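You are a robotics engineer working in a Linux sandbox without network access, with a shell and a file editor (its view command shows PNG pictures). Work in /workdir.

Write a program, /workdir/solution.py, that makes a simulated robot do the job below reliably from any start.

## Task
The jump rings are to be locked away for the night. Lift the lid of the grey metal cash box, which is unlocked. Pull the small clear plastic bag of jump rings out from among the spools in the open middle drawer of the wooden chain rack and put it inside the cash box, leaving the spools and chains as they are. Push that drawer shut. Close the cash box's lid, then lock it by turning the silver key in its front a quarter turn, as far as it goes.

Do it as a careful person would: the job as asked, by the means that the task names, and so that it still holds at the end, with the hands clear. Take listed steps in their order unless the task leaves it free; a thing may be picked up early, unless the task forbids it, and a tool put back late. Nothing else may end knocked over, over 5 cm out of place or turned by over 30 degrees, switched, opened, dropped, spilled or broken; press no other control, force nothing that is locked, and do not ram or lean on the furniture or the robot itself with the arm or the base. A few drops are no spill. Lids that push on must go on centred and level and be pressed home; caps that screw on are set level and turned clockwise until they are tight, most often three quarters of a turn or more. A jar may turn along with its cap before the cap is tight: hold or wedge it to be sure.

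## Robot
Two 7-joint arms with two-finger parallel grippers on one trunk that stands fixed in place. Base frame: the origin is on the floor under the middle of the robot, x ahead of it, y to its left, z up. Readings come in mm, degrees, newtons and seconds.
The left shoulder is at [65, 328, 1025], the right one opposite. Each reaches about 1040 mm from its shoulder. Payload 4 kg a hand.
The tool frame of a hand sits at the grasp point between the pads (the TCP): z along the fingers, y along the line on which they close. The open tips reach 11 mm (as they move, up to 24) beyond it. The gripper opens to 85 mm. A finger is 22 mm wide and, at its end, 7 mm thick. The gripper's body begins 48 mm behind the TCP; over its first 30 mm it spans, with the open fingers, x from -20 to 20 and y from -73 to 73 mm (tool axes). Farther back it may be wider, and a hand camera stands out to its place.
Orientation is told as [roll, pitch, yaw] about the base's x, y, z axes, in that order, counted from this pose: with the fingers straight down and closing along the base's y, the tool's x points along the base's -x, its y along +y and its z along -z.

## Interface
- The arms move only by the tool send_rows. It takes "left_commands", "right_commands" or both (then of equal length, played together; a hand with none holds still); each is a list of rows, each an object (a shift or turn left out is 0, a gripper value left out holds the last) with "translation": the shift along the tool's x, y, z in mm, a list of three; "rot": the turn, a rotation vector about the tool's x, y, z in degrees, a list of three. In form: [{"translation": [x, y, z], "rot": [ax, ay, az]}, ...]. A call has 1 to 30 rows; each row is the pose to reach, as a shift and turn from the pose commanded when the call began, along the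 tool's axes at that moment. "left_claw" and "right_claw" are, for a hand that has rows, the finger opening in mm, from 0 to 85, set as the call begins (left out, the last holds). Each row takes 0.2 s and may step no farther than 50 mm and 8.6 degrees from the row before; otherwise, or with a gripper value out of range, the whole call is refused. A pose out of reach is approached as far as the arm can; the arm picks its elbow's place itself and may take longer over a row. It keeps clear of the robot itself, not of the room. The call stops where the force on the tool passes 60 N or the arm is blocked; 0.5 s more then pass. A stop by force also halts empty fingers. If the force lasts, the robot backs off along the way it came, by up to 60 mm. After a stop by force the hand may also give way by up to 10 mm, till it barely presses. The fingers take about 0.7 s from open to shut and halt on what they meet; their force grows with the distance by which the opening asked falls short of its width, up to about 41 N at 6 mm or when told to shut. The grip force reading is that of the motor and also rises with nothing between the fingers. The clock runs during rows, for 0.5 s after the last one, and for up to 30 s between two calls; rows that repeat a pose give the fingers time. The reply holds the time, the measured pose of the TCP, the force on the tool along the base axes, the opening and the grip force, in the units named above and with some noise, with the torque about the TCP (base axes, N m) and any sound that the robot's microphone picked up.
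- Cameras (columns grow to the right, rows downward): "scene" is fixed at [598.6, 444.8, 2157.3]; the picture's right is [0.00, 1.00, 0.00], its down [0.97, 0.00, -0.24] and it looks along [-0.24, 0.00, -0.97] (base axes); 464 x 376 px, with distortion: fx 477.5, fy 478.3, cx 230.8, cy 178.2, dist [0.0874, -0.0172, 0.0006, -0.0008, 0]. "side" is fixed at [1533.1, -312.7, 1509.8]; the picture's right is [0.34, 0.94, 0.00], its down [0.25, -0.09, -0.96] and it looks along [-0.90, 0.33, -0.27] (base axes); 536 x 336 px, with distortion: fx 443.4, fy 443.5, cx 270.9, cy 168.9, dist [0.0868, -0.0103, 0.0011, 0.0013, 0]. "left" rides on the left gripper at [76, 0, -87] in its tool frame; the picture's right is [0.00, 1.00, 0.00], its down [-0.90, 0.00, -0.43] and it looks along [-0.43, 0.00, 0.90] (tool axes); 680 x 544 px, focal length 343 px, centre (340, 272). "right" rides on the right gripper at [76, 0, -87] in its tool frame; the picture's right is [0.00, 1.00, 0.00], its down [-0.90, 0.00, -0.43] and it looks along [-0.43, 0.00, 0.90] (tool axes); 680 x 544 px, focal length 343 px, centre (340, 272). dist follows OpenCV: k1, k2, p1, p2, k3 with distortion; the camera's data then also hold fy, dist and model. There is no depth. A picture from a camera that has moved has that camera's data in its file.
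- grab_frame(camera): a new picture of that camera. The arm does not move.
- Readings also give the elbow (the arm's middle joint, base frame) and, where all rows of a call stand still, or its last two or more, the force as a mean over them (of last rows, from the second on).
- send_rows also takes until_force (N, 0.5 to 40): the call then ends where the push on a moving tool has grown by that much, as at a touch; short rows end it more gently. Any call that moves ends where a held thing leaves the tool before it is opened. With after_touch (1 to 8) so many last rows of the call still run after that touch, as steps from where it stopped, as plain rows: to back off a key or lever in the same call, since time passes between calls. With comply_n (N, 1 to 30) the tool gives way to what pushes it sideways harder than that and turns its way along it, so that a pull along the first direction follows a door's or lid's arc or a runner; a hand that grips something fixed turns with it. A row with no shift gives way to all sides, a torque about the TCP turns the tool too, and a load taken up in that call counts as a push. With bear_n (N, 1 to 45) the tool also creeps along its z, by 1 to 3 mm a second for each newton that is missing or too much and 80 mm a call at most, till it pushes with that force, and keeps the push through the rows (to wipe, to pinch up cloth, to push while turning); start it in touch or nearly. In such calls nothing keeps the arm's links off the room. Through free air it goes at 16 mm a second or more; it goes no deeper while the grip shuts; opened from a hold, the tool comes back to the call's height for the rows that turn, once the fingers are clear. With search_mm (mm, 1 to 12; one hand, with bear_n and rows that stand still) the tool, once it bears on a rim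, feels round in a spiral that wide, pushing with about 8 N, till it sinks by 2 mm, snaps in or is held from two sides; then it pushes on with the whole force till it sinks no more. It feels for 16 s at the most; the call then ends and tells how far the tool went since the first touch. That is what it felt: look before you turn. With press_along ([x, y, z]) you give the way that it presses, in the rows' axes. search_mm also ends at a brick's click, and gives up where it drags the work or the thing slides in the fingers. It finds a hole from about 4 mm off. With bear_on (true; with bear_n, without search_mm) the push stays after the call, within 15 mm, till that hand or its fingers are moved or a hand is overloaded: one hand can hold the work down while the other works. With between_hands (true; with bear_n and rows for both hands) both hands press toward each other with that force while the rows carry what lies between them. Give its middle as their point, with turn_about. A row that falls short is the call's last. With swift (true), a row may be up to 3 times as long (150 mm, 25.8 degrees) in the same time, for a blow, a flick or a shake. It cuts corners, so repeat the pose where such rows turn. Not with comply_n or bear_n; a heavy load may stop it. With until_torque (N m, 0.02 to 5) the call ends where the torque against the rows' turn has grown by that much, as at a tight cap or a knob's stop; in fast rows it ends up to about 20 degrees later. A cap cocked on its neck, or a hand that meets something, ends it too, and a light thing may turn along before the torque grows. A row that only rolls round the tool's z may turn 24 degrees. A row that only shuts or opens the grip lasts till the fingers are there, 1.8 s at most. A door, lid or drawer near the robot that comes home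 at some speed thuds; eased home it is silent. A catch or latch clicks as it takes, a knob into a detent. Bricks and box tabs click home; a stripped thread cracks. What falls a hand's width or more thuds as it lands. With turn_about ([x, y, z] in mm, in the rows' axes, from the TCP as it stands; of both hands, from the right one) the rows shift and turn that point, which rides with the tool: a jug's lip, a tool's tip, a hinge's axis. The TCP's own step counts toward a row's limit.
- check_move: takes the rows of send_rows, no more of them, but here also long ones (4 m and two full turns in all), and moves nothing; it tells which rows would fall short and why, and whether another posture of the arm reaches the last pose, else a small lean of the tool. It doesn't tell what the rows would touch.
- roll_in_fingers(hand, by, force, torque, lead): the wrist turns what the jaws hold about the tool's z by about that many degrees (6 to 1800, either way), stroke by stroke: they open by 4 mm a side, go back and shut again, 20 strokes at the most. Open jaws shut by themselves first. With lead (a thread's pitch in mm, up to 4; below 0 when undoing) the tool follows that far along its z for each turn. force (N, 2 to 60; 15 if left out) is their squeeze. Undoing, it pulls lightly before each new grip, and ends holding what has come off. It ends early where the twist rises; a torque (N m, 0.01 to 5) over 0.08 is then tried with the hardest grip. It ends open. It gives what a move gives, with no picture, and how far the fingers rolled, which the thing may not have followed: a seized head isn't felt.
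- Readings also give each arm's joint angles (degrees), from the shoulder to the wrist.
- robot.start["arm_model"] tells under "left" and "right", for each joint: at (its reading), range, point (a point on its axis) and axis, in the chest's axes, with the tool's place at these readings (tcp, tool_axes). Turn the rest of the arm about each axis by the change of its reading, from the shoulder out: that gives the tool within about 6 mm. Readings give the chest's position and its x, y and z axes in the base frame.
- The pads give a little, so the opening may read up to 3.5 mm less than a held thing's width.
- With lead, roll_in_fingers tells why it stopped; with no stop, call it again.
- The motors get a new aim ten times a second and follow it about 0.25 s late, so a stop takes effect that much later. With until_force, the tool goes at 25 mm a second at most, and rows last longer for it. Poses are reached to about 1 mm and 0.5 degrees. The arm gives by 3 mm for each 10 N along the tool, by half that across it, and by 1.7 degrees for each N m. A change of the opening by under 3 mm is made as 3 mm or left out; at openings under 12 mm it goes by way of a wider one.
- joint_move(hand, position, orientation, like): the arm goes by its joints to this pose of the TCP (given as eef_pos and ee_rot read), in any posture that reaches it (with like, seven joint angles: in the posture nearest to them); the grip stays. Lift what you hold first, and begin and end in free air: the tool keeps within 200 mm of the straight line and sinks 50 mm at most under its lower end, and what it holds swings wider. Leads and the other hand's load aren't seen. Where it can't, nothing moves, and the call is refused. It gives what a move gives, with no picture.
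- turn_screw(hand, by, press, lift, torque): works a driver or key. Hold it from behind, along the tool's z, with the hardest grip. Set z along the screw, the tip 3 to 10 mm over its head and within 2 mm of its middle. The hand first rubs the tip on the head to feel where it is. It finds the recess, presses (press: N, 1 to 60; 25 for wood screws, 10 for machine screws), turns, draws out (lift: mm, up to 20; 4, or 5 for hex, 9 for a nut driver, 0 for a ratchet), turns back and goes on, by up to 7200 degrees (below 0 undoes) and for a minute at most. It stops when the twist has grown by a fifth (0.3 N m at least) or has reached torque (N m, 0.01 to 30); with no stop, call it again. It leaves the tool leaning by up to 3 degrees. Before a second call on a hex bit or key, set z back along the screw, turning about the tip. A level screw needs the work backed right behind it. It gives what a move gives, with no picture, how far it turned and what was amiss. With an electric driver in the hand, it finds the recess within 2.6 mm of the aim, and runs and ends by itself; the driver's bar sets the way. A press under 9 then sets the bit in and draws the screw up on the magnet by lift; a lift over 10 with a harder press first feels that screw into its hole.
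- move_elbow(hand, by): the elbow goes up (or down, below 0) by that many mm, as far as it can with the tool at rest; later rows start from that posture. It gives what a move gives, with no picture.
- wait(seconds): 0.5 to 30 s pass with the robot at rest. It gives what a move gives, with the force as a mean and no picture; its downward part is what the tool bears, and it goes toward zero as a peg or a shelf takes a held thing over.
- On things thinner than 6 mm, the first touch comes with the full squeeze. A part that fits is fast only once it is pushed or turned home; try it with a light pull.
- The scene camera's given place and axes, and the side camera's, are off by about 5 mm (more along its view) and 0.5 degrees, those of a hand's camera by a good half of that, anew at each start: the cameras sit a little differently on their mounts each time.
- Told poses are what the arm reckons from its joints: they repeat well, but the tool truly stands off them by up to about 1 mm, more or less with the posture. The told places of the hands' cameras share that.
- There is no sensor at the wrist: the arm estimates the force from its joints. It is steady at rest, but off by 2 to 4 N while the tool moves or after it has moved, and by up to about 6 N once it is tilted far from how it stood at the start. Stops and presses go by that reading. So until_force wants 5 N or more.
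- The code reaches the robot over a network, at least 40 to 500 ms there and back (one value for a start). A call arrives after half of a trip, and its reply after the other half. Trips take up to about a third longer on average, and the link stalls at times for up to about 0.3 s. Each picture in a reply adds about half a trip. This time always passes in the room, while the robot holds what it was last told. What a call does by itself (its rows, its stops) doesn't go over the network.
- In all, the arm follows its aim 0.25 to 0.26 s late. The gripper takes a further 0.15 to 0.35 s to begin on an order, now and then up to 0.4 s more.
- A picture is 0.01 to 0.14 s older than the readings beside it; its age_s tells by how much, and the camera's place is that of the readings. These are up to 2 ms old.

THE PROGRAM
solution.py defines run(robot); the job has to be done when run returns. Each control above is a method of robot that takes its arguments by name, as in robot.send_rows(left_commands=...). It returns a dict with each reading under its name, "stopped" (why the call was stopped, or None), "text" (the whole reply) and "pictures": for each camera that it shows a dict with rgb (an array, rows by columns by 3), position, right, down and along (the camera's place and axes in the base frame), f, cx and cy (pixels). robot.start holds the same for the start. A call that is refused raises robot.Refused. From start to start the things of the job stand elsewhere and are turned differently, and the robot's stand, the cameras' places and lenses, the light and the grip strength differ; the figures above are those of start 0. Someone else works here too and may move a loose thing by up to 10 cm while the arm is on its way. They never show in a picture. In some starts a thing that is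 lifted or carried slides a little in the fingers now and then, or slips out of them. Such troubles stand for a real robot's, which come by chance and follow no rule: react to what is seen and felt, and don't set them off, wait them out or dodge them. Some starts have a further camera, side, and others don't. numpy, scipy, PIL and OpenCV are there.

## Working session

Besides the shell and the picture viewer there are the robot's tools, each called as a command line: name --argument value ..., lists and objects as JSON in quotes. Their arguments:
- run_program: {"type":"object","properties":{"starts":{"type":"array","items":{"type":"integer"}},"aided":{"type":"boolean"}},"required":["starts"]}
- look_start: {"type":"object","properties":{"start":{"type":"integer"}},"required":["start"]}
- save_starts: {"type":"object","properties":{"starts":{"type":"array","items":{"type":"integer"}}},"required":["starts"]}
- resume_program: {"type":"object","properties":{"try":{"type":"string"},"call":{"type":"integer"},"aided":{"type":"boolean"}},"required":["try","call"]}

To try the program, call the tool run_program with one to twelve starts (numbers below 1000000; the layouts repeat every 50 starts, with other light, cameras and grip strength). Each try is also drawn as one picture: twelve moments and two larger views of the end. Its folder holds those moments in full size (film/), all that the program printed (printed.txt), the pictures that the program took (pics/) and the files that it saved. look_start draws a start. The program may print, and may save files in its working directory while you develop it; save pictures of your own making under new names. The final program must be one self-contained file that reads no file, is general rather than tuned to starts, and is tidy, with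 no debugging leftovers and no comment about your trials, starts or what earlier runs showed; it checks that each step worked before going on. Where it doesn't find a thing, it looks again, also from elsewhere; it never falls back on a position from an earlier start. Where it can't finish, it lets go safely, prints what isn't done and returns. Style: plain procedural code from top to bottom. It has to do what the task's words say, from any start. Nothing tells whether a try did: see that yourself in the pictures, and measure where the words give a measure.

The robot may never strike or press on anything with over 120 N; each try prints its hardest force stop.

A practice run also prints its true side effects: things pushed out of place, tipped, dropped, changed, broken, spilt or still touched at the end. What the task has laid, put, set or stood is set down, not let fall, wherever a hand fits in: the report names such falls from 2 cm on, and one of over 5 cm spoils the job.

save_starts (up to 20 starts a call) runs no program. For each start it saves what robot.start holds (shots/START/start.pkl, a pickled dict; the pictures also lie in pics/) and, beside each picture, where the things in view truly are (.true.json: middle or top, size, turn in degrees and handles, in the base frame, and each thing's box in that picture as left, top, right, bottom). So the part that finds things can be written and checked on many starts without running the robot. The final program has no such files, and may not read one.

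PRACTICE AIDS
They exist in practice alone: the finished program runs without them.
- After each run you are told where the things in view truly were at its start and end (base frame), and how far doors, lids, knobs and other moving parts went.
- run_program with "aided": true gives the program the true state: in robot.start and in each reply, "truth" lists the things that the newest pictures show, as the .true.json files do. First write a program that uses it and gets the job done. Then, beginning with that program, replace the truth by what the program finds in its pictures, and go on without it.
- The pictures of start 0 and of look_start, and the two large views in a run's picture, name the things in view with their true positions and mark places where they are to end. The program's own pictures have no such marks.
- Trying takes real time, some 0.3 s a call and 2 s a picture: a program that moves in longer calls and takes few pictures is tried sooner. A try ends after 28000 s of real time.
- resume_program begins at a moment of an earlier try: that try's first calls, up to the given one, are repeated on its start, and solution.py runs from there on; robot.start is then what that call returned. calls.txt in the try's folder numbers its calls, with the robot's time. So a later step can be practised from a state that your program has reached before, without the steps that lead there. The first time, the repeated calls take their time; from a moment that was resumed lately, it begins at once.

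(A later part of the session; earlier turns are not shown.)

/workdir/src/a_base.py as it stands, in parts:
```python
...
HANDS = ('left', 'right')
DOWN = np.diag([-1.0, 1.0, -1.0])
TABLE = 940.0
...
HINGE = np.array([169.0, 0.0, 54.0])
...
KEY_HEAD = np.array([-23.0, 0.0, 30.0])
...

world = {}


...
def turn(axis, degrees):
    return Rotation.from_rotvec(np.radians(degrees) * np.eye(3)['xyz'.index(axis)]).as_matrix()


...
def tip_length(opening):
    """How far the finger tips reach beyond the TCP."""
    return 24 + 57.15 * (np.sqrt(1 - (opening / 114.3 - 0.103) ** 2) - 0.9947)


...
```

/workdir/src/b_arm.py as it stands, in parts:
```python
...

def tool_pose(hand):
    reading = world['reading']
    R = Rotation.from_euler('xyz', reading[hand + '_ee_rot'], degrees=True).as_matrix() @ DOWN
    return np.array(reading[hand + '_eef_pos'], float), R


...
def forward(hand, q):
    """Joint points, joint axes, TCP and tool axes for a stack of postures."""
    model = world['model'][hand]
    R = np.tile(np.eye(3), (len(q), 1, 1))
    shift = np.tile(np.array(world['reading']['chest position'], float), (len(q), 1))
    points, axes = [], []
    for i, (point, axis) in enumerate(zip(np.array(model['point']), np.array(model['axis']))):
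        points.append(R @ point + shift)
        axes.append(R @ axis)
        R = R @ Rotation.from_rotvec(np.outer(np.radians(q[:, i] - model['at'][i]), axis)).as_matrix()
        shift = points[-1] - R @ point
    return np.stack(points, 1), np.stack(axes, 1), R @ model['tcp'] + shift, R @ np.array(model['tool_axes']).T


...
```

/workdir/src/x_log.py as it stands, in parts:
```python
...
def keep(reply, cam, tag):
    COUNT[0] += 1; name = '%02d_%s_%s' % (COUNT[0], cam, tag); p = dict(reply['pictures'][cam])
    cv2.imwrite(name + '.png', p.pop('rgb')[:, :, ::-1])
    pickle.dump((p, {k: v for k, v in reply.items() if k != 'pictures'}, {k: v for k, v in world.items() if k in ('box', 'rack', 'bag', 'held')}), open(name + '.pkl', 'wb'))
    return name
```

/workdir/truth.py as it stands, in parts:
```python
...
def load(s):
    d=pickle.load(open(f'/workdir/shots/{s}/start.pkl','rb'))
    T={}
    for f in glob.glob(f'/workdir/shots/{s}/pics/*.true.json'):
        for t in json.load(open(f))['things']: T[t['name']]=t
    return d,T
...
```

View /workdir/v/a.png

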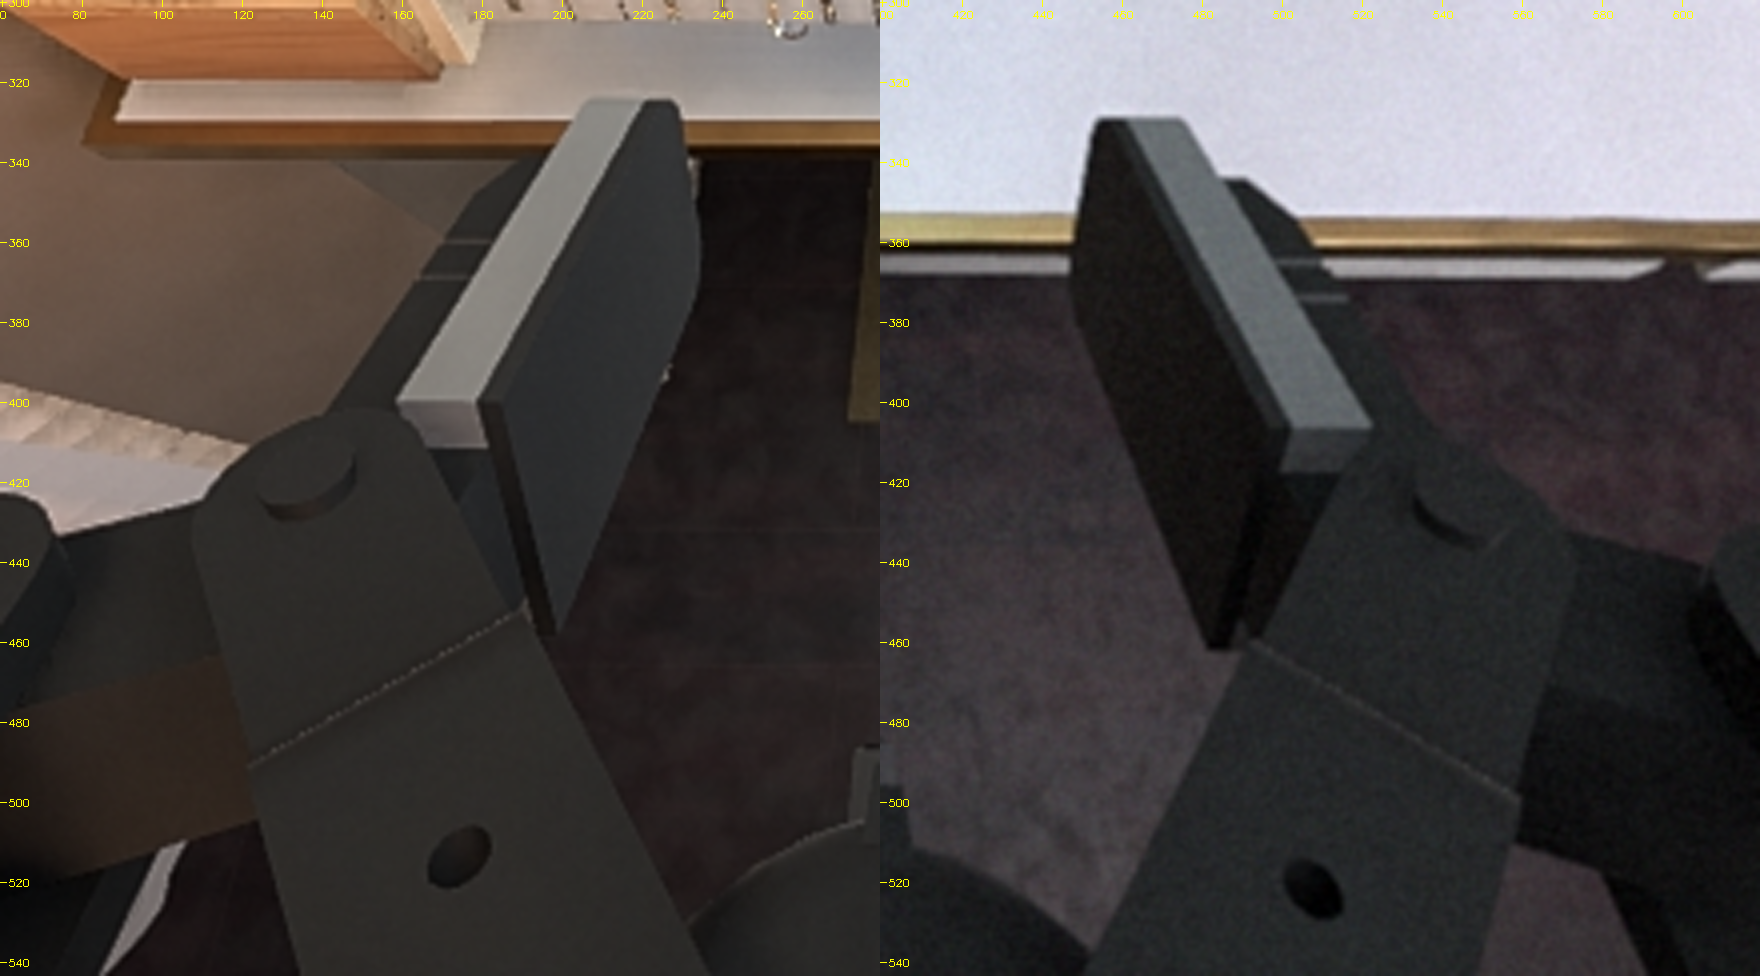

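```bash
cd /workdir; cat > src/c_vision.py <<'E'


# ---------------------------------------------------------------- matching outlines in pictures

def as_view(reading, camera, masked=True):
    """A picture without distortion, its camera, and its edges as doubled-angle fields at several blurs."""
    picture = reading['pictures'][camera]
    lens = np.array([[picture['f'], 0, picture['cx']], [0, picture.get('fy', picture['f']), picture['cy']], [0, 0, 1]])
    rgb = np.ascontiguousarray(picture['rgb'])
    eye, axes = np.array(picture['position'], float), np.array([picture[k] for k in ('right', 'down', 'along')])
    clear = np.ones(rgb.shape[:2], np.uint8)
    if 'dist' in picture:
        rgb, clear = (cv2.undistort(image, lens, np.array(picture['dist'])) for image in (rgb, clear))
    if camera in HANDS and masked:
        p, R = tool_pose(camera, reading)
        eye += R @ world['mount'][camera]
        v, u = np.indices(clear.shape)
        rays = np.dstack([u, v, clear]) @ np.linalg.inv(lens).T @ axes @ R
        start = (eye - p) @ R
        hits = start + rays * ((12 - start[0]) / np.minimum(rays[..., :1], -1e-3))
        gap = reading[camera + '_width']
        aside, back = np.abs(hits[..., 1]) - gap / 2, tip_length(gap) + 1 - hits[..., 2]
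        clear[(back > 0) & (aside > -gap / 7 - 1) & (aside < 12 + 2.5 * np.maximum(0, back - 22)) | (back > 58)] = 0
    clear = cv2.erode(clear, np.ones((7, 7)), borderValue=0)
    tone = cv2.GaussianBlur(np.sqrt(rgb * np.float32(255)), (0, 0), 1.0)
    dx, dy = cv2.Sobel(tone, -1, 1, 0), cv2.Sobel(tone, -1, 0, 1)
    thin = cv2.Canny(dx.astype(np.int16), dy.astype(np.int16), 6, 12, L2gradient=True) > 0
    doubled = np.dstack([(dy * dy - dx * dx).mean(2), -2 * (dx * dy).mean(2)])
    size = np.linalg.norm(doubled, axis=2) + 1e-3
    field = doubled * (thin * clear / (size + 16 * np.sqrt(size)))[..., None]
    fields = [np.dstack([cv2.GaussianBlur(field, (0, 0), blur) * blur * 2.5, clear]).astype(np.float32)
              for blur in BLURS]
    return {'rgb': rgb, 'eye': eye, 'rays': lens @ axes, 'f': picture['f'], 'fields': fields}


def snap(camera):
    return as_view(world['robot'].grab_frame(camera=camera), camera)


def pixels(view, points):
    """Where points lie in a picture, and how far in front of its camera."""
    seen = (points - view['eye']) @ view['rays'].T
    return seen[..., :2] / np.maximum(seen[..., 2:], 1), seen[..., 2:]


def read(image, spots):
    """An image's values at a stack of rows of pixels; nought outside it."""
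    return cv2.remap(image, spots.astype(np.float32), None, cv2.INTER_LINEAR)


def lines(segments, spacing):
    """Points along edges (from, to, the normals of the two faces that meet there), with direction and normals."""
    rows = []
    for a, b, *normals in np.array(segments, float):
        n = max(1, round(np.linalg.norm(b - a) / spacing))
        rows += [(a + (b - a) * (i + 0.5) / n, (b - a) / np.linalg.norm(b - a), *normals) for i in range(n)]
    return np.array(rows, np.float32)


def cuboid(low, high, faces):
    """The edges round the named faces of a cuboid; capitals stand for the high sides."""
    out = []
    for along, (i, j) in enumerate(((1, 2), (0, 2), (0, 1))):
        for m, n in itertools.product((0, 1), repeat=2):
            if ('xyz', 'XYZ')[m][i] in faces or ('xyz', 'XYZ')[n][j] in faces:
                a, b = np.array(low, float), np.array(high, float)
                a[i] = b[i] = (low, high)[m][i]
                a[j] = b[j] = (low, high)[n][j]
                out.append((a, b, np.eye(3)[i] * (2 * m - 1), np.eye(3)[j] * (2 * n - 1)))
    return out


def match(view, parts, blur):
    """For stacked poses of parts (outline, origins, axes): how much of the outline meets edges, how much is in view."""
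    met = shown = 0
    for outline, origins, axes in parts:
        rays = (view['rays'] @ axes).transpose(0, 2, 1).astype(np.float32)
        offsets = outline[:, 0] - ((view['eye'] - origins)[:, None] @ axes).astype(np.float32)
        seen, along = offsets @ rays, outline[:, 1] @ rays
        depth = np.maximum(seen[..., 2:], 1)
        spots = seen[..., :2] / depth
        du, dv = np.moveaxis(along[..., :2] - spots * along[..., 2:], 2, 0)
        level = np.abs(np.log(BLURS * np.median(depth[::50]) / blur / view['f'])).argmin()
        cos, sin, clear = np.moveaxis(read(view['fields'][level], spots), 2, 0)
        facing = np.minimum(*(np.einsum('hnk,nk->hn', offsets, outline[:, k]) for k in (2, 3))) < 0
        agreement = (cos * (du * du - dv * dv) + 2 * sin * du * dv) / (du * du + dv * dv + 1e-6)
        met += (np.clip(agreement, -0.3, 0.8) * facing).sum(1)
        shown += (clear * facing).sum(1)
    return met, shown


def search(score, guess, spread, units, blur, count=2000):
    """The values within a spread that score best, from coarse to fine; units are the changes that move things 1 mm."""
    random = np.random.default_rng(0)
    units = np.array(units) * (np.array(spread) > 0)
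    tries = guess + spread * random.uniform(-1, 1, (count, len(guess)))
    tries[0] = guess
    while True:
        marks = np.concatenate([score(batch, blur) for batch in np.array_split(tries, len(tries) // 4000 + 1)])
        best = tries[np.argsort(-marks)[:max(25, len(tries) // 40)]]
        if blur < 0.2:
            return best[:5].mean(0)
        blur *= 0.7
        tries = np.repeat(best, 16, 0)
        tries = np.vstack([best, tries + 0.8 * blur * units * random.standard_normal(tries.shape)])


def calibrate(hand, readings):
    """How far a hand's camera truly sits from its told place, by the grey backs of the open pads."""
    views = [(as_view(reading, hand, masked=False), tool_pose(hand, reading)) for reading in readings]
    tip = tip_length(85)
    backs = lines([edge for y in (-50, 44) for edge in cuboid((0, y, tip - 37.5), (11, y + 6, tip), 'X')], 1.5)

    def score(shifts, blur):
        return sum(match(view, [(backs, p - shifts @ R.T, np.tile(R, (len(shifts), 1, 1)))], blur)[0]
                   for view, (p, R) in views)
    return search(score, np.zeros(3), np.full(3, 7.0), (1, 1, 1), 0.8, 8000)
E
python - <<'E'
p='src/b_arm.py'; s=open(p).read()
s=s.replace("""def tool_pose(hand):
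    reading = world['reading']
""","""def tool_pose(hand, reading=None):
    reading = reading or world['reading']
""")
open(p,'w').write(s)
p='src/a_base.py'; s=open(p).read()
s=s.replace("\nworld = {}","BLURS = np.array([1.0, 1.6, 2.6, 4.2, 7.0, 11.0, 18.0])\n\nworld = {}")
open(p,'w').write(s)
E
cat > dev.py <<'E'
import sys,time,pickle,glob,os
exec(''.join(open('/workdir/src/'+f).read() for f in ('a_base.py','b_arm.py','c_vision.py','d_paths.py')))
np.set_printoptions(precision=1,suppress=True,linewidth=220)
def loadpic(f):
    f=f[:-4]; c,r,w=pickle.load(open(f+'.pkl','rb')); cam=os.path.basename(f).split('_')[1]
    c=dict(c,rgb=cv2.imread(f+'.png')[:,:,::-1]); r=dict(r,pictures={cam:c}); return r,cam,w
def draw(view,parts,k=2):
    im=cv2.resize(view['rgb'][:,:,::-1],None,fx=k,fy=k,interpolation=cv2.INTER_CUBIC)
    for o,org,ax in parts:
        P=org[0]+o[:,0]@ax[0].T; rel=(P-view['eye'])@ax[0]; fac=np.minimum((rel*o[:,2]).sum(1),(rel*o[:,3]).sum(1))<0
        for (u,v),ok in zip(pixels(view,P)[0],fac):
            if ok and abs(u)<2000 and abs(v)<2000: cv2.circle(im,(int(((u+.5)*k-.5)*8),int(((v+.5)*k-.5)*8)),9,(0,0,255),-1,cv2.LINE_AA,3)
    return im
E
cat > tcal.py <<'E'
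from dev import *
out=[]
for s in range(50):
    d=pickle.load(open(f'shots/{s}/start.pkl','rb'))
    for h in HANDS:
        t=time.process_time(); m=calibrate(h,[d]); out.append(m)
        v=as_view(d,h,False); p,R=tool_pose(h,d); tip=tip_length(85)
        backs = lines([edge for y in (-50, 44) for edge in cuboid((0, y, tip - 37.5), (11, y + 6, tip), 'X')], 1.5)
        a,b=match(v,[(backs,(p-R@m)[None],R[None])],.2); print(s,h[0],m,'%.2f'%(a/b)[0],end=' | ')
    if s%2: print()
out=np.array(out); print(out.mean(0),out.std(0),time.process_time()-t)
E
python tcal.py
```

```text
0 l [ 1.7 -0.7 -2.5] 0.55 | 0 r [2.7 0.9 4.6] 0.53 | 1 l [ 2.5 -3.7  1.9] 0.50 | 1 r [-0.3  1.2  7.4] 0.51 | 
2 l [-4.   0.3  3.3] 0.51 | 2 r [-0.4  2.1  7. ] 0.51 | 3 l [-1.   0.9  1.3] 0.54 | 3 r [0.4 2.6 7.5] 0.54 | 
4 l [-1.5  1.2  6.4] 0.56 | 4 r [ 0.1  3.  -0.3] 0.54 | 5 l [ 2.8 -1.8  2.3] 0.55 | 5 r [ 0.   2.3 -3.3] 0.55 | 
6 l [-5.9 -0.8  2.2] 0.60 | 6 r [ 2.4 -1.5  1. ] 0.52 | 7 l [-0.7  0.2 -2.2] 0.57 | 7 r [-1.1  1.7  1.6] 0.52 | 
8 l [ 2.1 -0.9  4.7] 0.54 | 8 r [ 0.9 -1.1 -1.1] 0.57 | 9 l [ 0.2  5.  -2.4] 0.55 | 9 r [-0.7  1.5  3.5] 0.54 | 
10 l [-0.9  1.6  1. ] 0.51 | 10 r [-2.2  1.4  5.4] 0.52 | 11 l [-0.8  1.4  5.4] 0.54 | 11 r [ 0.8 -6.1  2.5] 0.53 | 
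12 l [ 1.9 -1.2 -1.7] 0.58 | 12 r [-0.1  1.9  0.6] 0.54 | 13 l [-1.6  3.3  5.4] 0.53 | 13 r [0.9 4.8 4.5] 0.50 | 
14 l [-4.5 -1.5  8.1] 0.43 | 14 r [0.6 0.6 2.9] 0.53 | 15 l [ 2.5 -0.4 -2.4] 0.50 | 15 r [-1.   0.4  3.3] 0.52 | 
16 l [-2.7 -3.4  3.8] 0.56 | 16 r [ 0.1  0.2 -0.2] 0.52 | 17 l [-1.7  3.6  4.9] 0.56 | 17 r [-1.5  1.4  0.7] 0.50 | 
18 l [-0.8  0.8  2.3] 0.53 | 18 r [-0.7  1.6  3. ] 0.54 | 19 l [ 0.1  0.3 -0.4] 0.50 | 19 r [-2.8 -0.3  5.3] 0.54 | 
20 l [-2.2  2.4 -1.7] 0.52 | 20 r [4.1 1.  2.9] 0.50 | 21 l [ 1.2 -0.9 -0.8] 0.63 | 21 r [1.5 3.1 3.6] 0.54 | 
22 l [ 1.1 -0.4  0.5] 0.55 | 22 r [ 2.2  1.5 -5.3] 0.54 | 23 l [ 3.  -2.3  2.8] 0.55 | 23 r [-3.8  0.6  5.6] 0.54 | 
24 l [ 1.9 -1.2  6.1] 0.53 | 24 r [ 2.5  0.3 -1.2] 0.55 | 25 l [2.3 0.9 4. ] 0.63 | 25 r [ 1.8  1.5 -0.6] 0.53 | 
26 l [0.4 1.6 2.5] 0.51 | 26 r [ 1.  -0.1  2.3] 0.53 | 27 l [-0.4  1.6 -0.2] 0.53 | 27 r [ 1.5 -0.7  2.8] 0.54 | 
28 l [-1.9 -2.1  1.7] 0.50 | 28 r [0.  0.  2.3] 0.56 | 29 l [0.7 0.3 3.5] 0.54 | 29 r [ 3.8 -1.7 -2.4] 0.55 | 
30 l [ 2.8 -2.3 -2.5] 0.53 | 30 r [-0.7  1.7  1.2] 0.53 | 31 l [-0.1  2.8  2.1] 0.52 | 31 r [ 1.9  2.8 -0.3] 0.52 | 
32 l [-2.4 -5.2 -1.9] 0.59 | 32 r [ 0.   0.  -0.8] 0.56 | 33 l [0.3 2.3 1.2] 0.54 | 33 r [-1.5  0.2 -4.9] 0.56 | 
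34 l [ 2.8  2.3 -0.9] 0.54 | 34 r [2.5 4.  0.4] 0.52 | 35 l [ 1.  -2.  -1.2] 0.55 | 35 r [ 1.6 -3.  -2.5] 0.54 | 
36 l [ 0.4  5.  -1.7] 0.55 | 36 r [-3.  -1.6  4. ] 0.54 | 37 l [1.  1.4 0.2] 0.55 | 37 r [-0.  -0.6  0.5] 0.54 | 
38 l [0.1 0.9 2.6] 0.52 | 38 r [ 4.5 -2.2  1.8] 0.52 | 39 l [-1.3 -0.1  3. ] 0.57 | 39 r [4.7 3.2 3. ] 0.52 | 
40 l [2.4 3.2 3.9] 0.54 | 40 r [ 2.  -1.2 -0.4] 0.54 | 41 l [ 1.8 -1.5  8.2] 0.57 | 41 r [-2.7 -2.9  2.4] 0.55 | 
42 l [ 3.  -0.5 -1.6] 0.56 | 42 r [-2.5  1.8  7.5] 0.54 | 43 l [ 1.7 -1.3 -3.7] 0.58 | 43 r [0.3 3.8 4.6] 0.53 | 
44 l [ 0.  -2.   7.4] 0.56 | 44 r [1.5 0.4 3.4] 0.52 | 45 l [ 0.8 -0.8 -1.4] 0.53 | 45 r [0.1 2.9 4.5] 0.53 | 
46 l [ 0.5  1.4 -0.8] 0.55 | 46 r [ 4.4 -3.4  4. ] 0.50 | 47 l [ 4.6  0.2 -4.2] 0.56 | 47 r [ 2.1 -0.1  1.1] 0.58 | 
48 l [ 1.   3.6 -2.2] 0.58 | 48 r [0.3 3.6 1.3] 0.56 | 49 l [0.6 0.3 2.2] 0.58 | 49 r [-4.1  2.2  2.1] 0.53 | 
[0.4 0.5 1.7] [2.1 2.1 3.1] 0.251045929
```

```bash
cd /workdir; cat > tcal2.py <<'E'
from dev import *
V=[]
for s in range(50):
    d=pickle.load(open(f'shots/{s}/start.pkl','rb'))
    for h in HANDS:
        m=calibrate(h,[d]); v=as_view(d,h,False); v['fields']=v['fields'][:1]; V.append([v,tool_pose(h,d),m])
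def model(D): return lines([e for a,b in ((-D[1],-D[0]),(D[0],D[1])) for e in cuboid((0,a,D[3]),(11,b,D[2]),'X')],1.5)
D=np.array([44,50,11.04,11.04-37.5])
for it in range(4):
    M=np.array([v[2] for v in V]); mean=M.mean(0)*(1,0,1); print('mean',M.mean(0),M.std(0))
    for v in V: v[2]=v[2]-mean
    for k in range(4):
        ds=np.arange(-3,3.01,.1); sc=[]
        for dd in ds:
            E=D.copy(); E[k]+=dd; b=model(E); sc.append(sum(match(v,[(b,(p-R@m)[None],R[None])],.1)[0][0] for v,(p,R),m in V)/len(b)/len(V))
        D[k]+=ds[np.argmax(sc)]
    print(np.round(D,2).tolist(),max(sc)); b=model(D)
    for e in V:
        v,(p,R),m=e; e[2]=search(lambda sh,bl: match(v,[(b,p-sh@R.T,np.tile(R,(len(sh),1,1)))],.1)[0],m,np.full(3,2.),(1,1,1),.4,500)
E
python tcal2.py
```

```text
mean [0.4 0.5 1.7] [2.1 2.1 3.1]
[43.8, 49.6, 8.84, -25.26] 0.59307504
mean [-0.4  0.3  0.6] [2.  2.1 3.1]
[44.5, 49.6, 8.54, -25.46] 0.71518457
mean [0.1 0.3 0.1] [2.1 2.1 3.2]
[44.5, 49.5, 8.44, -25.66] 0.7423774
mean [ 0.   0.3 -0. ] [2.1 2.1 3.2]
[44.5, 49.5, 8.44, -25.66] 0.743812
```

```bash
cd /workdir; python - <<'E'
p='src/c_vision.py'; s=open(p).read()
s=s.replace("""    tip = tip_length(85)
    backs = lines([edge for y in (-50, 44) for edge in cuboid((0, y, tip - 37.5), (11, y + 6, tip), 'X')], 1.5)
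""","""    backs = lines([edge for y in (-49.5, 44.5) for edge in cuboid((0, y, -25.7), (11, y + 5, 8.4), 'X')], 1.5)
""").replace("np.full(3, 7.0), (1, 1, 1), 0.8, 8000)","np.array([8, 8, 11]), (1, 1, 1), 0.8, 12000)")
open(p,'w').write(s)
E
cat >> dev.py <<'E'
def truebox(r):
    T={t['name']:t for t in r['truth']}
    if 'cash box lid' not in T: return None
    l=T['cash box lid']; yaw=np.degrees(np.arctan2(-l['axis'][0],l['axis'][1]))
    box=np.array([*(np.array(l['pivot'])-turn('z',yaw)@HINGE)[:2],yaw,l['now'],90.])
    if 'cash box key' in T:
        k=np.array(T['cash box key']['pivot']); d=l['pivot']-k; box[2]=(yaw+np.degrees(np.arctan2(d[1],d[0])))/2; box[:2]=k[:2]; box[4]=T['cash box key']['now']
    return box
_M={}
def mounts(run):
    f=run+'/mount.pkl'
    if not os.path.exists(f):
        pickle.dump({h:calibrate(h,[loadpic(glob.glob(run+'/*_%s_survey.png'%h)[0])[0]]) for h in HANDS},open(f,'wb'))
    world['mount']=pickle.load(open(f,'rb')); return world['mount']
def getview(f):
    mounts(os.path.dirname(f)); r,cam,w=loadpic(f); return as_view(r,cam),r,w
def sheet(ims,n,out='v/a.png'):
    H=max(i.shape[0] for i in ims);W=max(i.shape[1] for i in ims)
    ims=[np.pad(i,((0,H-i.shape[0]),(0,W-i.shape[1]),(0,0))) for i in ims]
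    while len(ims)%n: ims.append(ims[0]*0)
    im=np.vstack([np.hstack(ims[i:i+n]) for i in range(0,len(ims),n)]); k=min(1,1900/im.shape[1])
    cv2.imwrite(out,cv2.resize(im,None,fx=k,fy=k,interpolation=cv2.INTER_AREA))
E
cat >> src/c_vision.py <<'E'


# ---------------------------------------------------------------- the cash box

def turns(axis, degrees):
    return Rotation.from_rotvec(np.outer(degrees, np.eye(3)['xyz'.index(axis)]), degrees=True).as_matrix()


def box_parts(values, shut, spacing):
    """The outlines of body, lid and key for a stack of (x, y, yaw, lid angle, key angle)."""
    body = cuboid((0, -125, 0), (169, 125, 53), 'xyY')
    lid = cuboid((-169, -125, 1), (0, 125, 28), 'xyYZ') + cuboid((-178, -90, 3), (-169, -30, 9), 'x')
    if not shut:
        body += cuboid((0, -125, 0), (169, 125, 53), 'Z') + cuboid((4, -121, 0), (165, 121, 53), 'Z')
        lid += cuboid((-165, -121, 1), (-4, 121, 25), 'z')
    key = cuboid((-10, -11, -1.5), (10, 11, 1.5), 'zZ')
    origins, axes = np.c_[values[:, :2], np.full(len(values), TABLE)], turns('z', values[:, 2])
    return [(lines(body, spacing), origins, axes),
            (lines(lid, spacing), origins + axes @ HINGE, axes @ turns('y', values[:, 3])),
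            (lines(key, spacing / 2), origins + axes @ KEY_HEAD, axes @ turns('x', 90 - values[:, 4]))]
E
cat > tbox0.py <<'E'
from dev import *
ims=[]
for f in sys.argv[1:]:
    v,r,w=getview(f); b=truebox(r); print(f,b,world['mount'])
    ims.append(draw(v,box_parts(b[None],b[3]<1,4),2))
sheet(ims,2)
E
ls runs/009_start107/*.png | xargs -n1 basename | tr '\n' ' '; python tbox0.py runs/009_start107/{05,06,07,19}_*.png
```

```text
01_scene_survey.png 02_side_survey.png 03_left_survey.png 04_right_survey.png 05_right_boxover.png 06_left_boxlip.png 07_left_boxover.png 08_left_rackover.png 09_left_rackover2.png 10_left_rackhover.png 11_left_racknear.png 12_left_racklifted.png 13_left_boxlay.png 14_left_boxlet.png 15_left_boxover.png 16_left_rackpush.png 17_left_rackshut.png 18_left_boxover.png 19_left_boxrim.png 20_left_boxrest.png 21_left_boxhalf.png 22_left_boxkeyhover.png 23_left_boxkey.png 24_left_boxkeyhover.png 25_left_boxkey.png 26_left_boxover.png film.png Traceback (most recent call last):
  File "/workdir/tbox0.py", line 4, in <module>
    v,r,w=getview(f); b=truebox(r); print(f,b,world['mount'])
          ~~~~~~~^^^
  File "/workdir/dev.py", line 29, in getview
    mounts(os.path.dirname(f)); r,cam,w=loadpic(f); return as_view(r,cam),r,w
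    ~~~~~~^^^^^^^^^^^^^^^^^^^^
  File "/workdir/dev.py", line 26, in mounts
    pickle.dump({h:calibrate(h,[loadpic(glob.glob(run+'/*_%s_survey.png'%h)[0])[0]]) for h in HANDS},open(f,'wb'))
                   ~~~~~~~~~^^^^^^^^^^^^^^^^^^^^^^^^^^^^^^^^^^^^^^^^^^^^^^^^^^^^^^^^
  File "<string>", line 379, in calibrate
  File "<string>", line 76, in tool_pose
KeyError: 'left_ee_rot'
```

View /workdir/v/a.png

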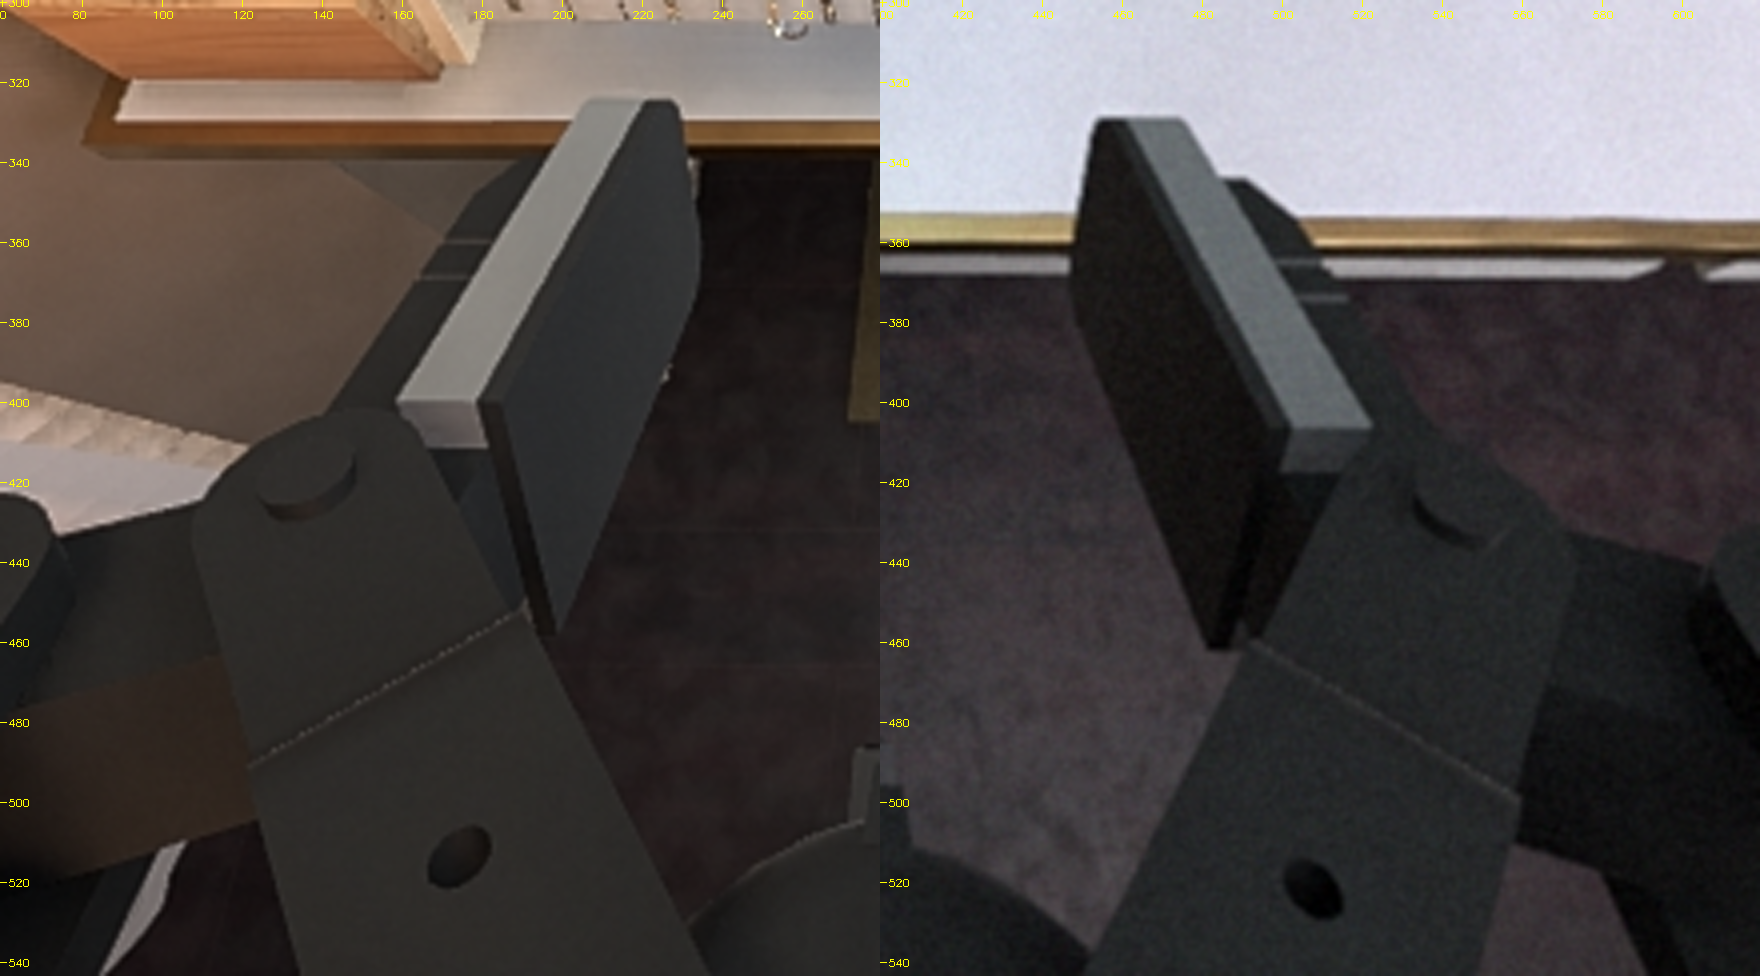

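```bash
cd /workdir; rm -f runs/*/mount.pkl; cat > t3.py <<'E'
from dev import *
np.set_printoptions(precision=3)
o=[]
for s in range(50):
    d=pickle.load(open(f'shots/{s}/start.pkl','rb'))
    for h in HANDS:
        p,R=tool_pose(h,d); c=d['pictures'][h]; o.append(np.r_[(c['position']-p)@R,np.array(c['along'])@R,np.array(c['right'])@R,c['f'],c['cx'],c['cy'],c['rgb'].shape[:2]])
o=np.array(o); print(o.mean(0),o.std(0),sep='\n')
print(pickle.load(open('runs/009_start107/05_right_boxover.pkl','rb'))[1].keys())
E
python t3.py
```

```text
[ 76.374   0.022 -86.781  -0.43   -0.      0.903  -0.      1.      0.    342.8   340.    272.    544.    680.   ]
[0.931 0.814 0.386 0.001 0.001 0.    0.001 0.    0.001 0.    0.    0.    0.    0.   ]
dict_keys(['stopped', 'text', 'taken', 'truth'])
```

```bash
cd /workdir; python - <<'E'
p='src/c_vision.py'; s=open(p).read()
s=s.replace("""def snap(camera):
    return as_view(world['robot'].grab_frame(camera=camera), camera)
""","""def grab(camera):
    \"\"\"The present readings, with a new picture.\"\"\"
    return {**world['reading'], 'pictures': world['robot'].grab_frame(camera=camera)['pictures']}
""")
open(p,'w').write(s)
p='dev.py'; s=open(p).read()
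s=s.replace("r=dict(r,pictures={cam:c}); return r,cam,w","""r=dict(r,pictures={cam:c})
    if cam in HANDS and cam+'_ee_rot' not in r:
        d=os.path.dirname(f); L=open(d+'/log.txt' if os.path.exists(d+'/log.txt') else d+'/printed.txt').read().split('\\n')
        i=[k for k,l in enumerate(L) if 'LOOK '+os.path.basename(f) in l][0]
        m=[m for m in (re.match(r' *\\d+ [sj] %s t\\d+ \\[(.*?)\\] F .*? w (\\S+)'%cam[0],l) for l in L[:i]) if m][-1]
        a=np.radians(25.47); C=np.array([[0,1,0],[-np.cos(a),0,-np.sin(a)],[-np.sin(a),0,np.cos(a)]])
        R=np.array([c[k] for k in ('right','down','along')]).T@C
        r[cam+'_eef_pos']=np.array(m[1].split(),float); r[cam+'_width']=float(m[2]); r[cam+'_ee_rot']=Rotation.from_matrix(R@DOWN).as_euler('xyz',degrees=True)
    return r,cam,w""").replace("import sys,time","import re,sys,time")
open(p,'w').write(s)
E
python tbox0.py runs/009_start107/{05,06,07,19}_*.png
```

```text
runs/009_start107/05_right_boxover.png [460.  -12.    8.1  -0.   90. ] {'left': array([ 1.4, -3. , -5.1]), 'right': array([ 1.4, -1.8,  1.4])}
runs/009_start107/06_left_boxlip.png [460.  -12.    8.1  -0.   90. ] {'left': array([ 1.4, -3. , -5.1]), 'right': array([ 1.4, -1.8,  1.4])}
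runs/009_start107/07_left_boxover.png [461.  -12.    8.3 105.   90. ] {'left': array([ 1.4, -3. , -5.1]), 'right': array([ 1.4, -1.8,  1.4])}
runs/009_start107/19_left_boxrim.png [461.  -12.    8.3 105.   90. ] {'left': array([ 1.4, -3. , -5.1]), 'right': array([ 1.4, -1.8,  1.4])}
```

View /workdir/v/a.png

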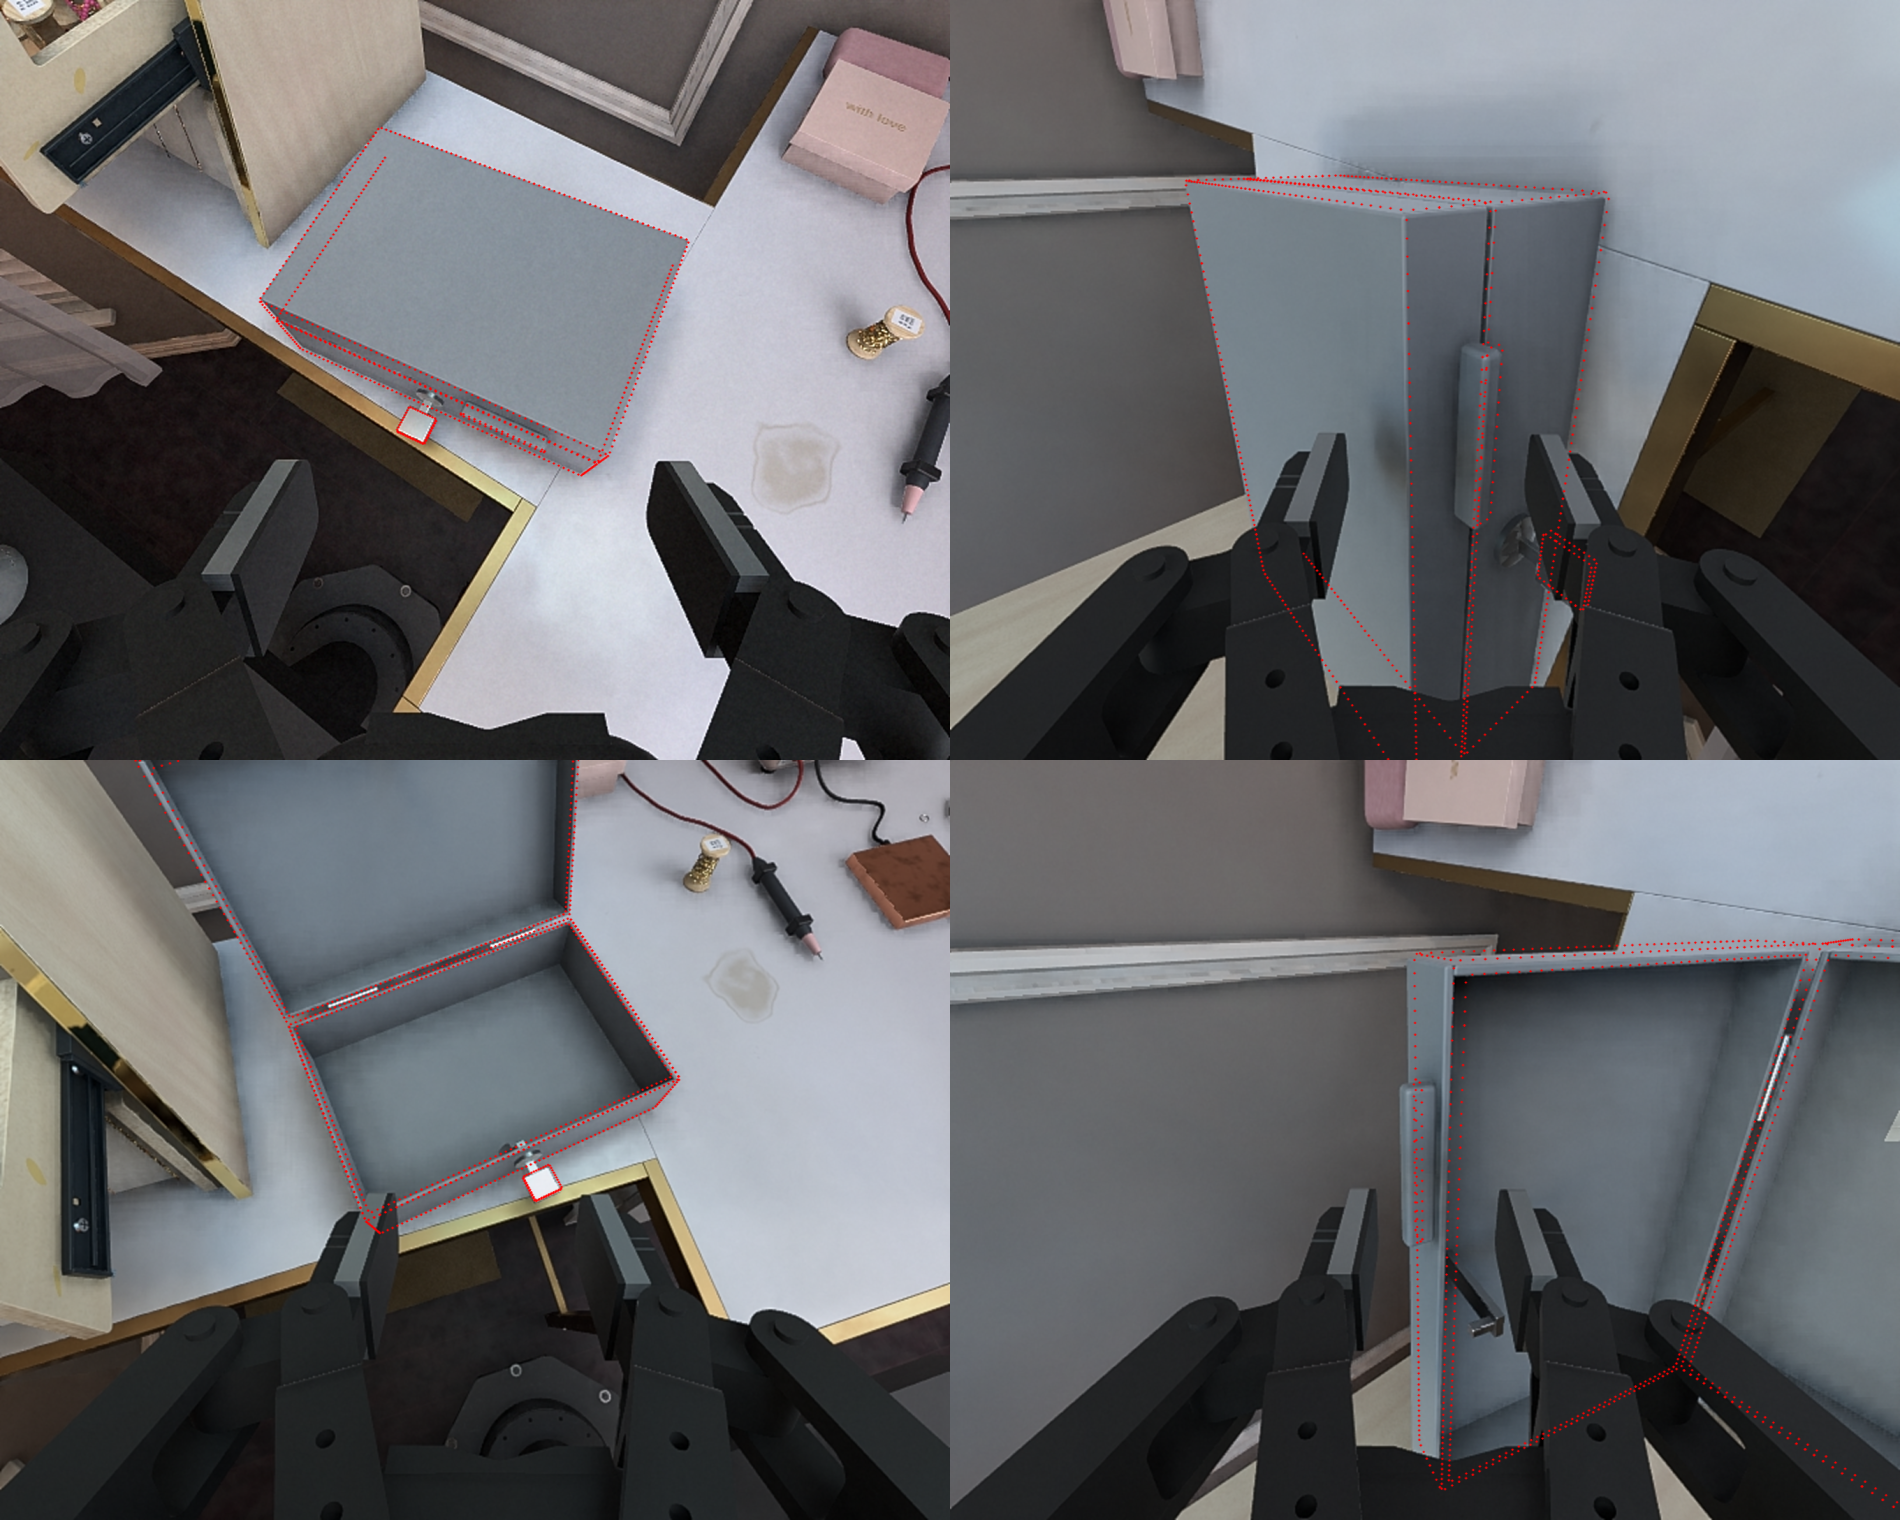

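```bash
cd /workdir; python - <<'E'
p='src/c_vision.py'; s=open(p).read()
a=s.index('def cuboid'); b=s.index('def match')
s=s[:a]+'''def cuboid(low, high, faces):
    """The edges round the named faces of a cuboid; capitals stand for the high sides."""
    out = []
    for (i, j), m, n in itertools.product(((1, 2), (0, 2), (0, 1)), (0, 1), (0, 1)):
        normals = [np.eye(3)[k] * (2 * side - 1) for k, side in ((i, m), (j, n)) if ('xyz', 'XYZ')[side][k] in faces]
        if normals:
            a, b = np.array(low, float), np.array(high, float)
            a[i] = b[i] = (low, high)[m][i]
            a[j] = b[j] = (low, high)[n][j]
            out.append((a, b, normals[0], normals[-1]))
    return out


'''+s[b:]
open(p,'w').write(s)
E
cat > tbox1.py <<'E'
from dev import *
D=dict(x0=0,x1=169,hw=125,z0=0,z1=53,t=4,fl=3,lf=-169,lb=0,l0=1,l1=28,px=-178,py0=-90,py1=-30,p0=3,p1=9,k0=-10,k1=10,kw=11,kt=1.5)
def parts(D,values,shut,sp=4):
    g=type('o',(),D)
    body=cuboid((g.x0,-g.hw,g.z0),(g.x1,g.hw,g.z1),'xyY' if shut else 'xyYZ')
    lid=cuboid((g.lf,-g.hw,g.l0),(g.lb,g.hw,g.l1),'xyYZ' if shut else 'xyYZz')+cuboid((g.px,g.py0,g.p0),(g.lf,g.py1,g.p1),'xzZ')
    if not shut:
        body+=cuboid((g.x0+g.t,-g.hw+g.t,0),(g.x1-g.t,g.hw-g.t,g.z1),'Z')+cuboid((g.x1-g.t,-g.hw+g.t,g.fl),(169,g.hw-g.t,g.z1),'x')
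        lid+=cuboid((g.lf+g.t,-g.hw+g.t,g.l0),(g.lb-g.t,g.hw-g.t,25),'z')
    key=cuboid((g.k0,-g.kw,-g.kt),(g.k1,g.kw,g.kt),'zZ')
    return [lines(body,sp),lines(lid,sp),lines(key,sp/2)]
def pose(O,values):
    origins, axes = np.c_[values[:, :2], TABLE+values[:,5]], turns('z', values[:, 2])
    return [(O[0], origins, axes),(O[1], origins + axes @ HINGE, axes @ turns('y', values[:, 3])),(O[2], origins + axes @ KEY_HEAD, axes @ turns('x', 90 - values[:, 4]))]
V=[]
for f in sorted(glob.glob('runs/009*/*box*.png')):
    if not re.search('05_|06_|07_|boxrim|23_|25_|26_|half',f): continue
    v,r,w=getview(f); b=truebox(r); v['fields']=v['fields'][:1]; del v['rgb']
    if b is not None and 'cash box key' in str(r['truth']): V.append([v,np.r_[b,0],np.r_[b,0],f])
print(len(V))
def total(D):
    O={s:parts(D,None,s) for s in (True,False)}
    a=np.array([match(v,pose(O[bool(t[3]<1)],b[None]),.01) for v,t,b,f in V])[:,:,0]; return a[:,0].sum()/a[:,1].sum()
BL=BLURS; BLURS=BLURS[:1]
import dev; dev.BLURS=BLURS
for it in range(4):
    O={s:parts(D,None,s,6) for s in (True,False)}
    for e in V:
        v,t,b,f=e; e[2]=search(lambda x,bl: match(v,pose(O[bool(t[3]<1)],x),.01)[0],b,np.array([2,2,.7,.7*(t[3]>1),0,1.5]),(1,1,.45,.35,1,1),.4,400)
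    dv=np.array([e[2]-e[1] for e in V]); loc=np.array([(e[2]-e[1])[:2]@turn('z',e[1][2])[:2,:2] for e in V]); print('dev',np.round(loc.mean(0),2).tolist(),np.round(dv.mean(0)[2:],2).tolist(),np.round(dv.std(0),2).tolist())
    for e in V: e[2][:2]-=turn('z',e[1][2])[:2,:2]@loc.mean(0); e[2][5]-=dv[:,5].mean()
    for k in D:
        ds=np.arange(-2.5,2.6,.5) if it<2 else np.arange(-1,1.1,.25); D[k]=float(D[k]+ds[np.argmax([total({**D,k:D[k]+d}) for d in ds])])
    print(D,total(D),flush=True)
E
time python tbox1.py
```

```text
96
dev [0.83, 0.39] [-0.04, 0.02, 0.0, -0.05] [0.96, 1.23, 0.26, 0.23, 0.0, 1.01]
{'x0': 1.0, 'x1': 170.0, 'hw': 124.5, 'z0': 0.0, 'z1': 53.0, 't': 3.0, 'fl': 2.5, 'lf': -168.0, 'lb': 0.0, 'l0': 1.5, 'l1': 28.0, 'px': -177.5, 'py0': -89.5, 'py1': -31.5, 'p0': 3.5, 'p1': 6.5, 'k0': -9.5, 'k1': 9.5, 'kw': 10.0, 'kt': 1.5} 0.44731092
dev [-0.04, 0.16] [-0.05, 0.04, 0.0, 0.24] [1.08, 1.25, 0.27, 0.31, 0.0, 1.17]
{'x0': 1.0, 'x1': 169.5, 'hw': 124.5, 'z0': 1.0, 'z1': 53.5, 't': 3.0, 'fl': 3.5, 'lf': -168.0, 'lb': 0.0, 'l0': 1.5, 'l1': 28.0, 'px': -177.5, 'py0': -87.0, 'py1': -32.5, 'p0': 3.0, 'p1': 4.0, 'k0': -9.5, 'k1': 9.5, 'kw': 10.0, 'kt': 1.5} 0.47875172
dev [-0.08, 0.17] [-0.05, 0.08, 0.0, 0.18] [1.14, 1.31, 0.29, 0.38, 0.0, 1.28]
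{'x0': 1.0, 'x1': 169.25, 'hw': 124.5, 'z0': 1.25, 'z1': 53.5, 't': 3.0, 'fl': 4.0, 'lf': -168.0, 'lb': -0.25, 'l0': 1.5, 'l1': 28.25, 'px': -177.5, 'py0': -86.75, 'py1': -32.5, 'p0': 4.0, 'p1': 4.0, 'k0': -10.5, 'k1': 8.5, 'kw': 9.0, 'kt': 0.5} nan
dev [1.07, 0.15] [-0.6, -0.05, 0.0, 1.25] [1.14, 1.32, 0.29, 0.37, 0.0, 1.28]
{'x0': 0.0, 'x1': 168.25, 'hw': 123.5, 'z0': 0.25, 'z1': 52.5, 't': 2.0, 'fl': 3.0, 'lf': -169.0, 'lb': -1.25, 'l0': 0.5, 'l1': 27.25, 'px': -178.5, 'py0': -87.75, 'py1': -33.5, 'p0': 4.0, 'p1': 4.0, 'k0': -11.5, 'k1': 7.5, 'kw': 8.0, 'kt': -0.5} nan<string>:326: RuntimeWarning: invalid value encountered in divide

real	1m9.320s
user	1m10.085s
sys	0m1.213s
```

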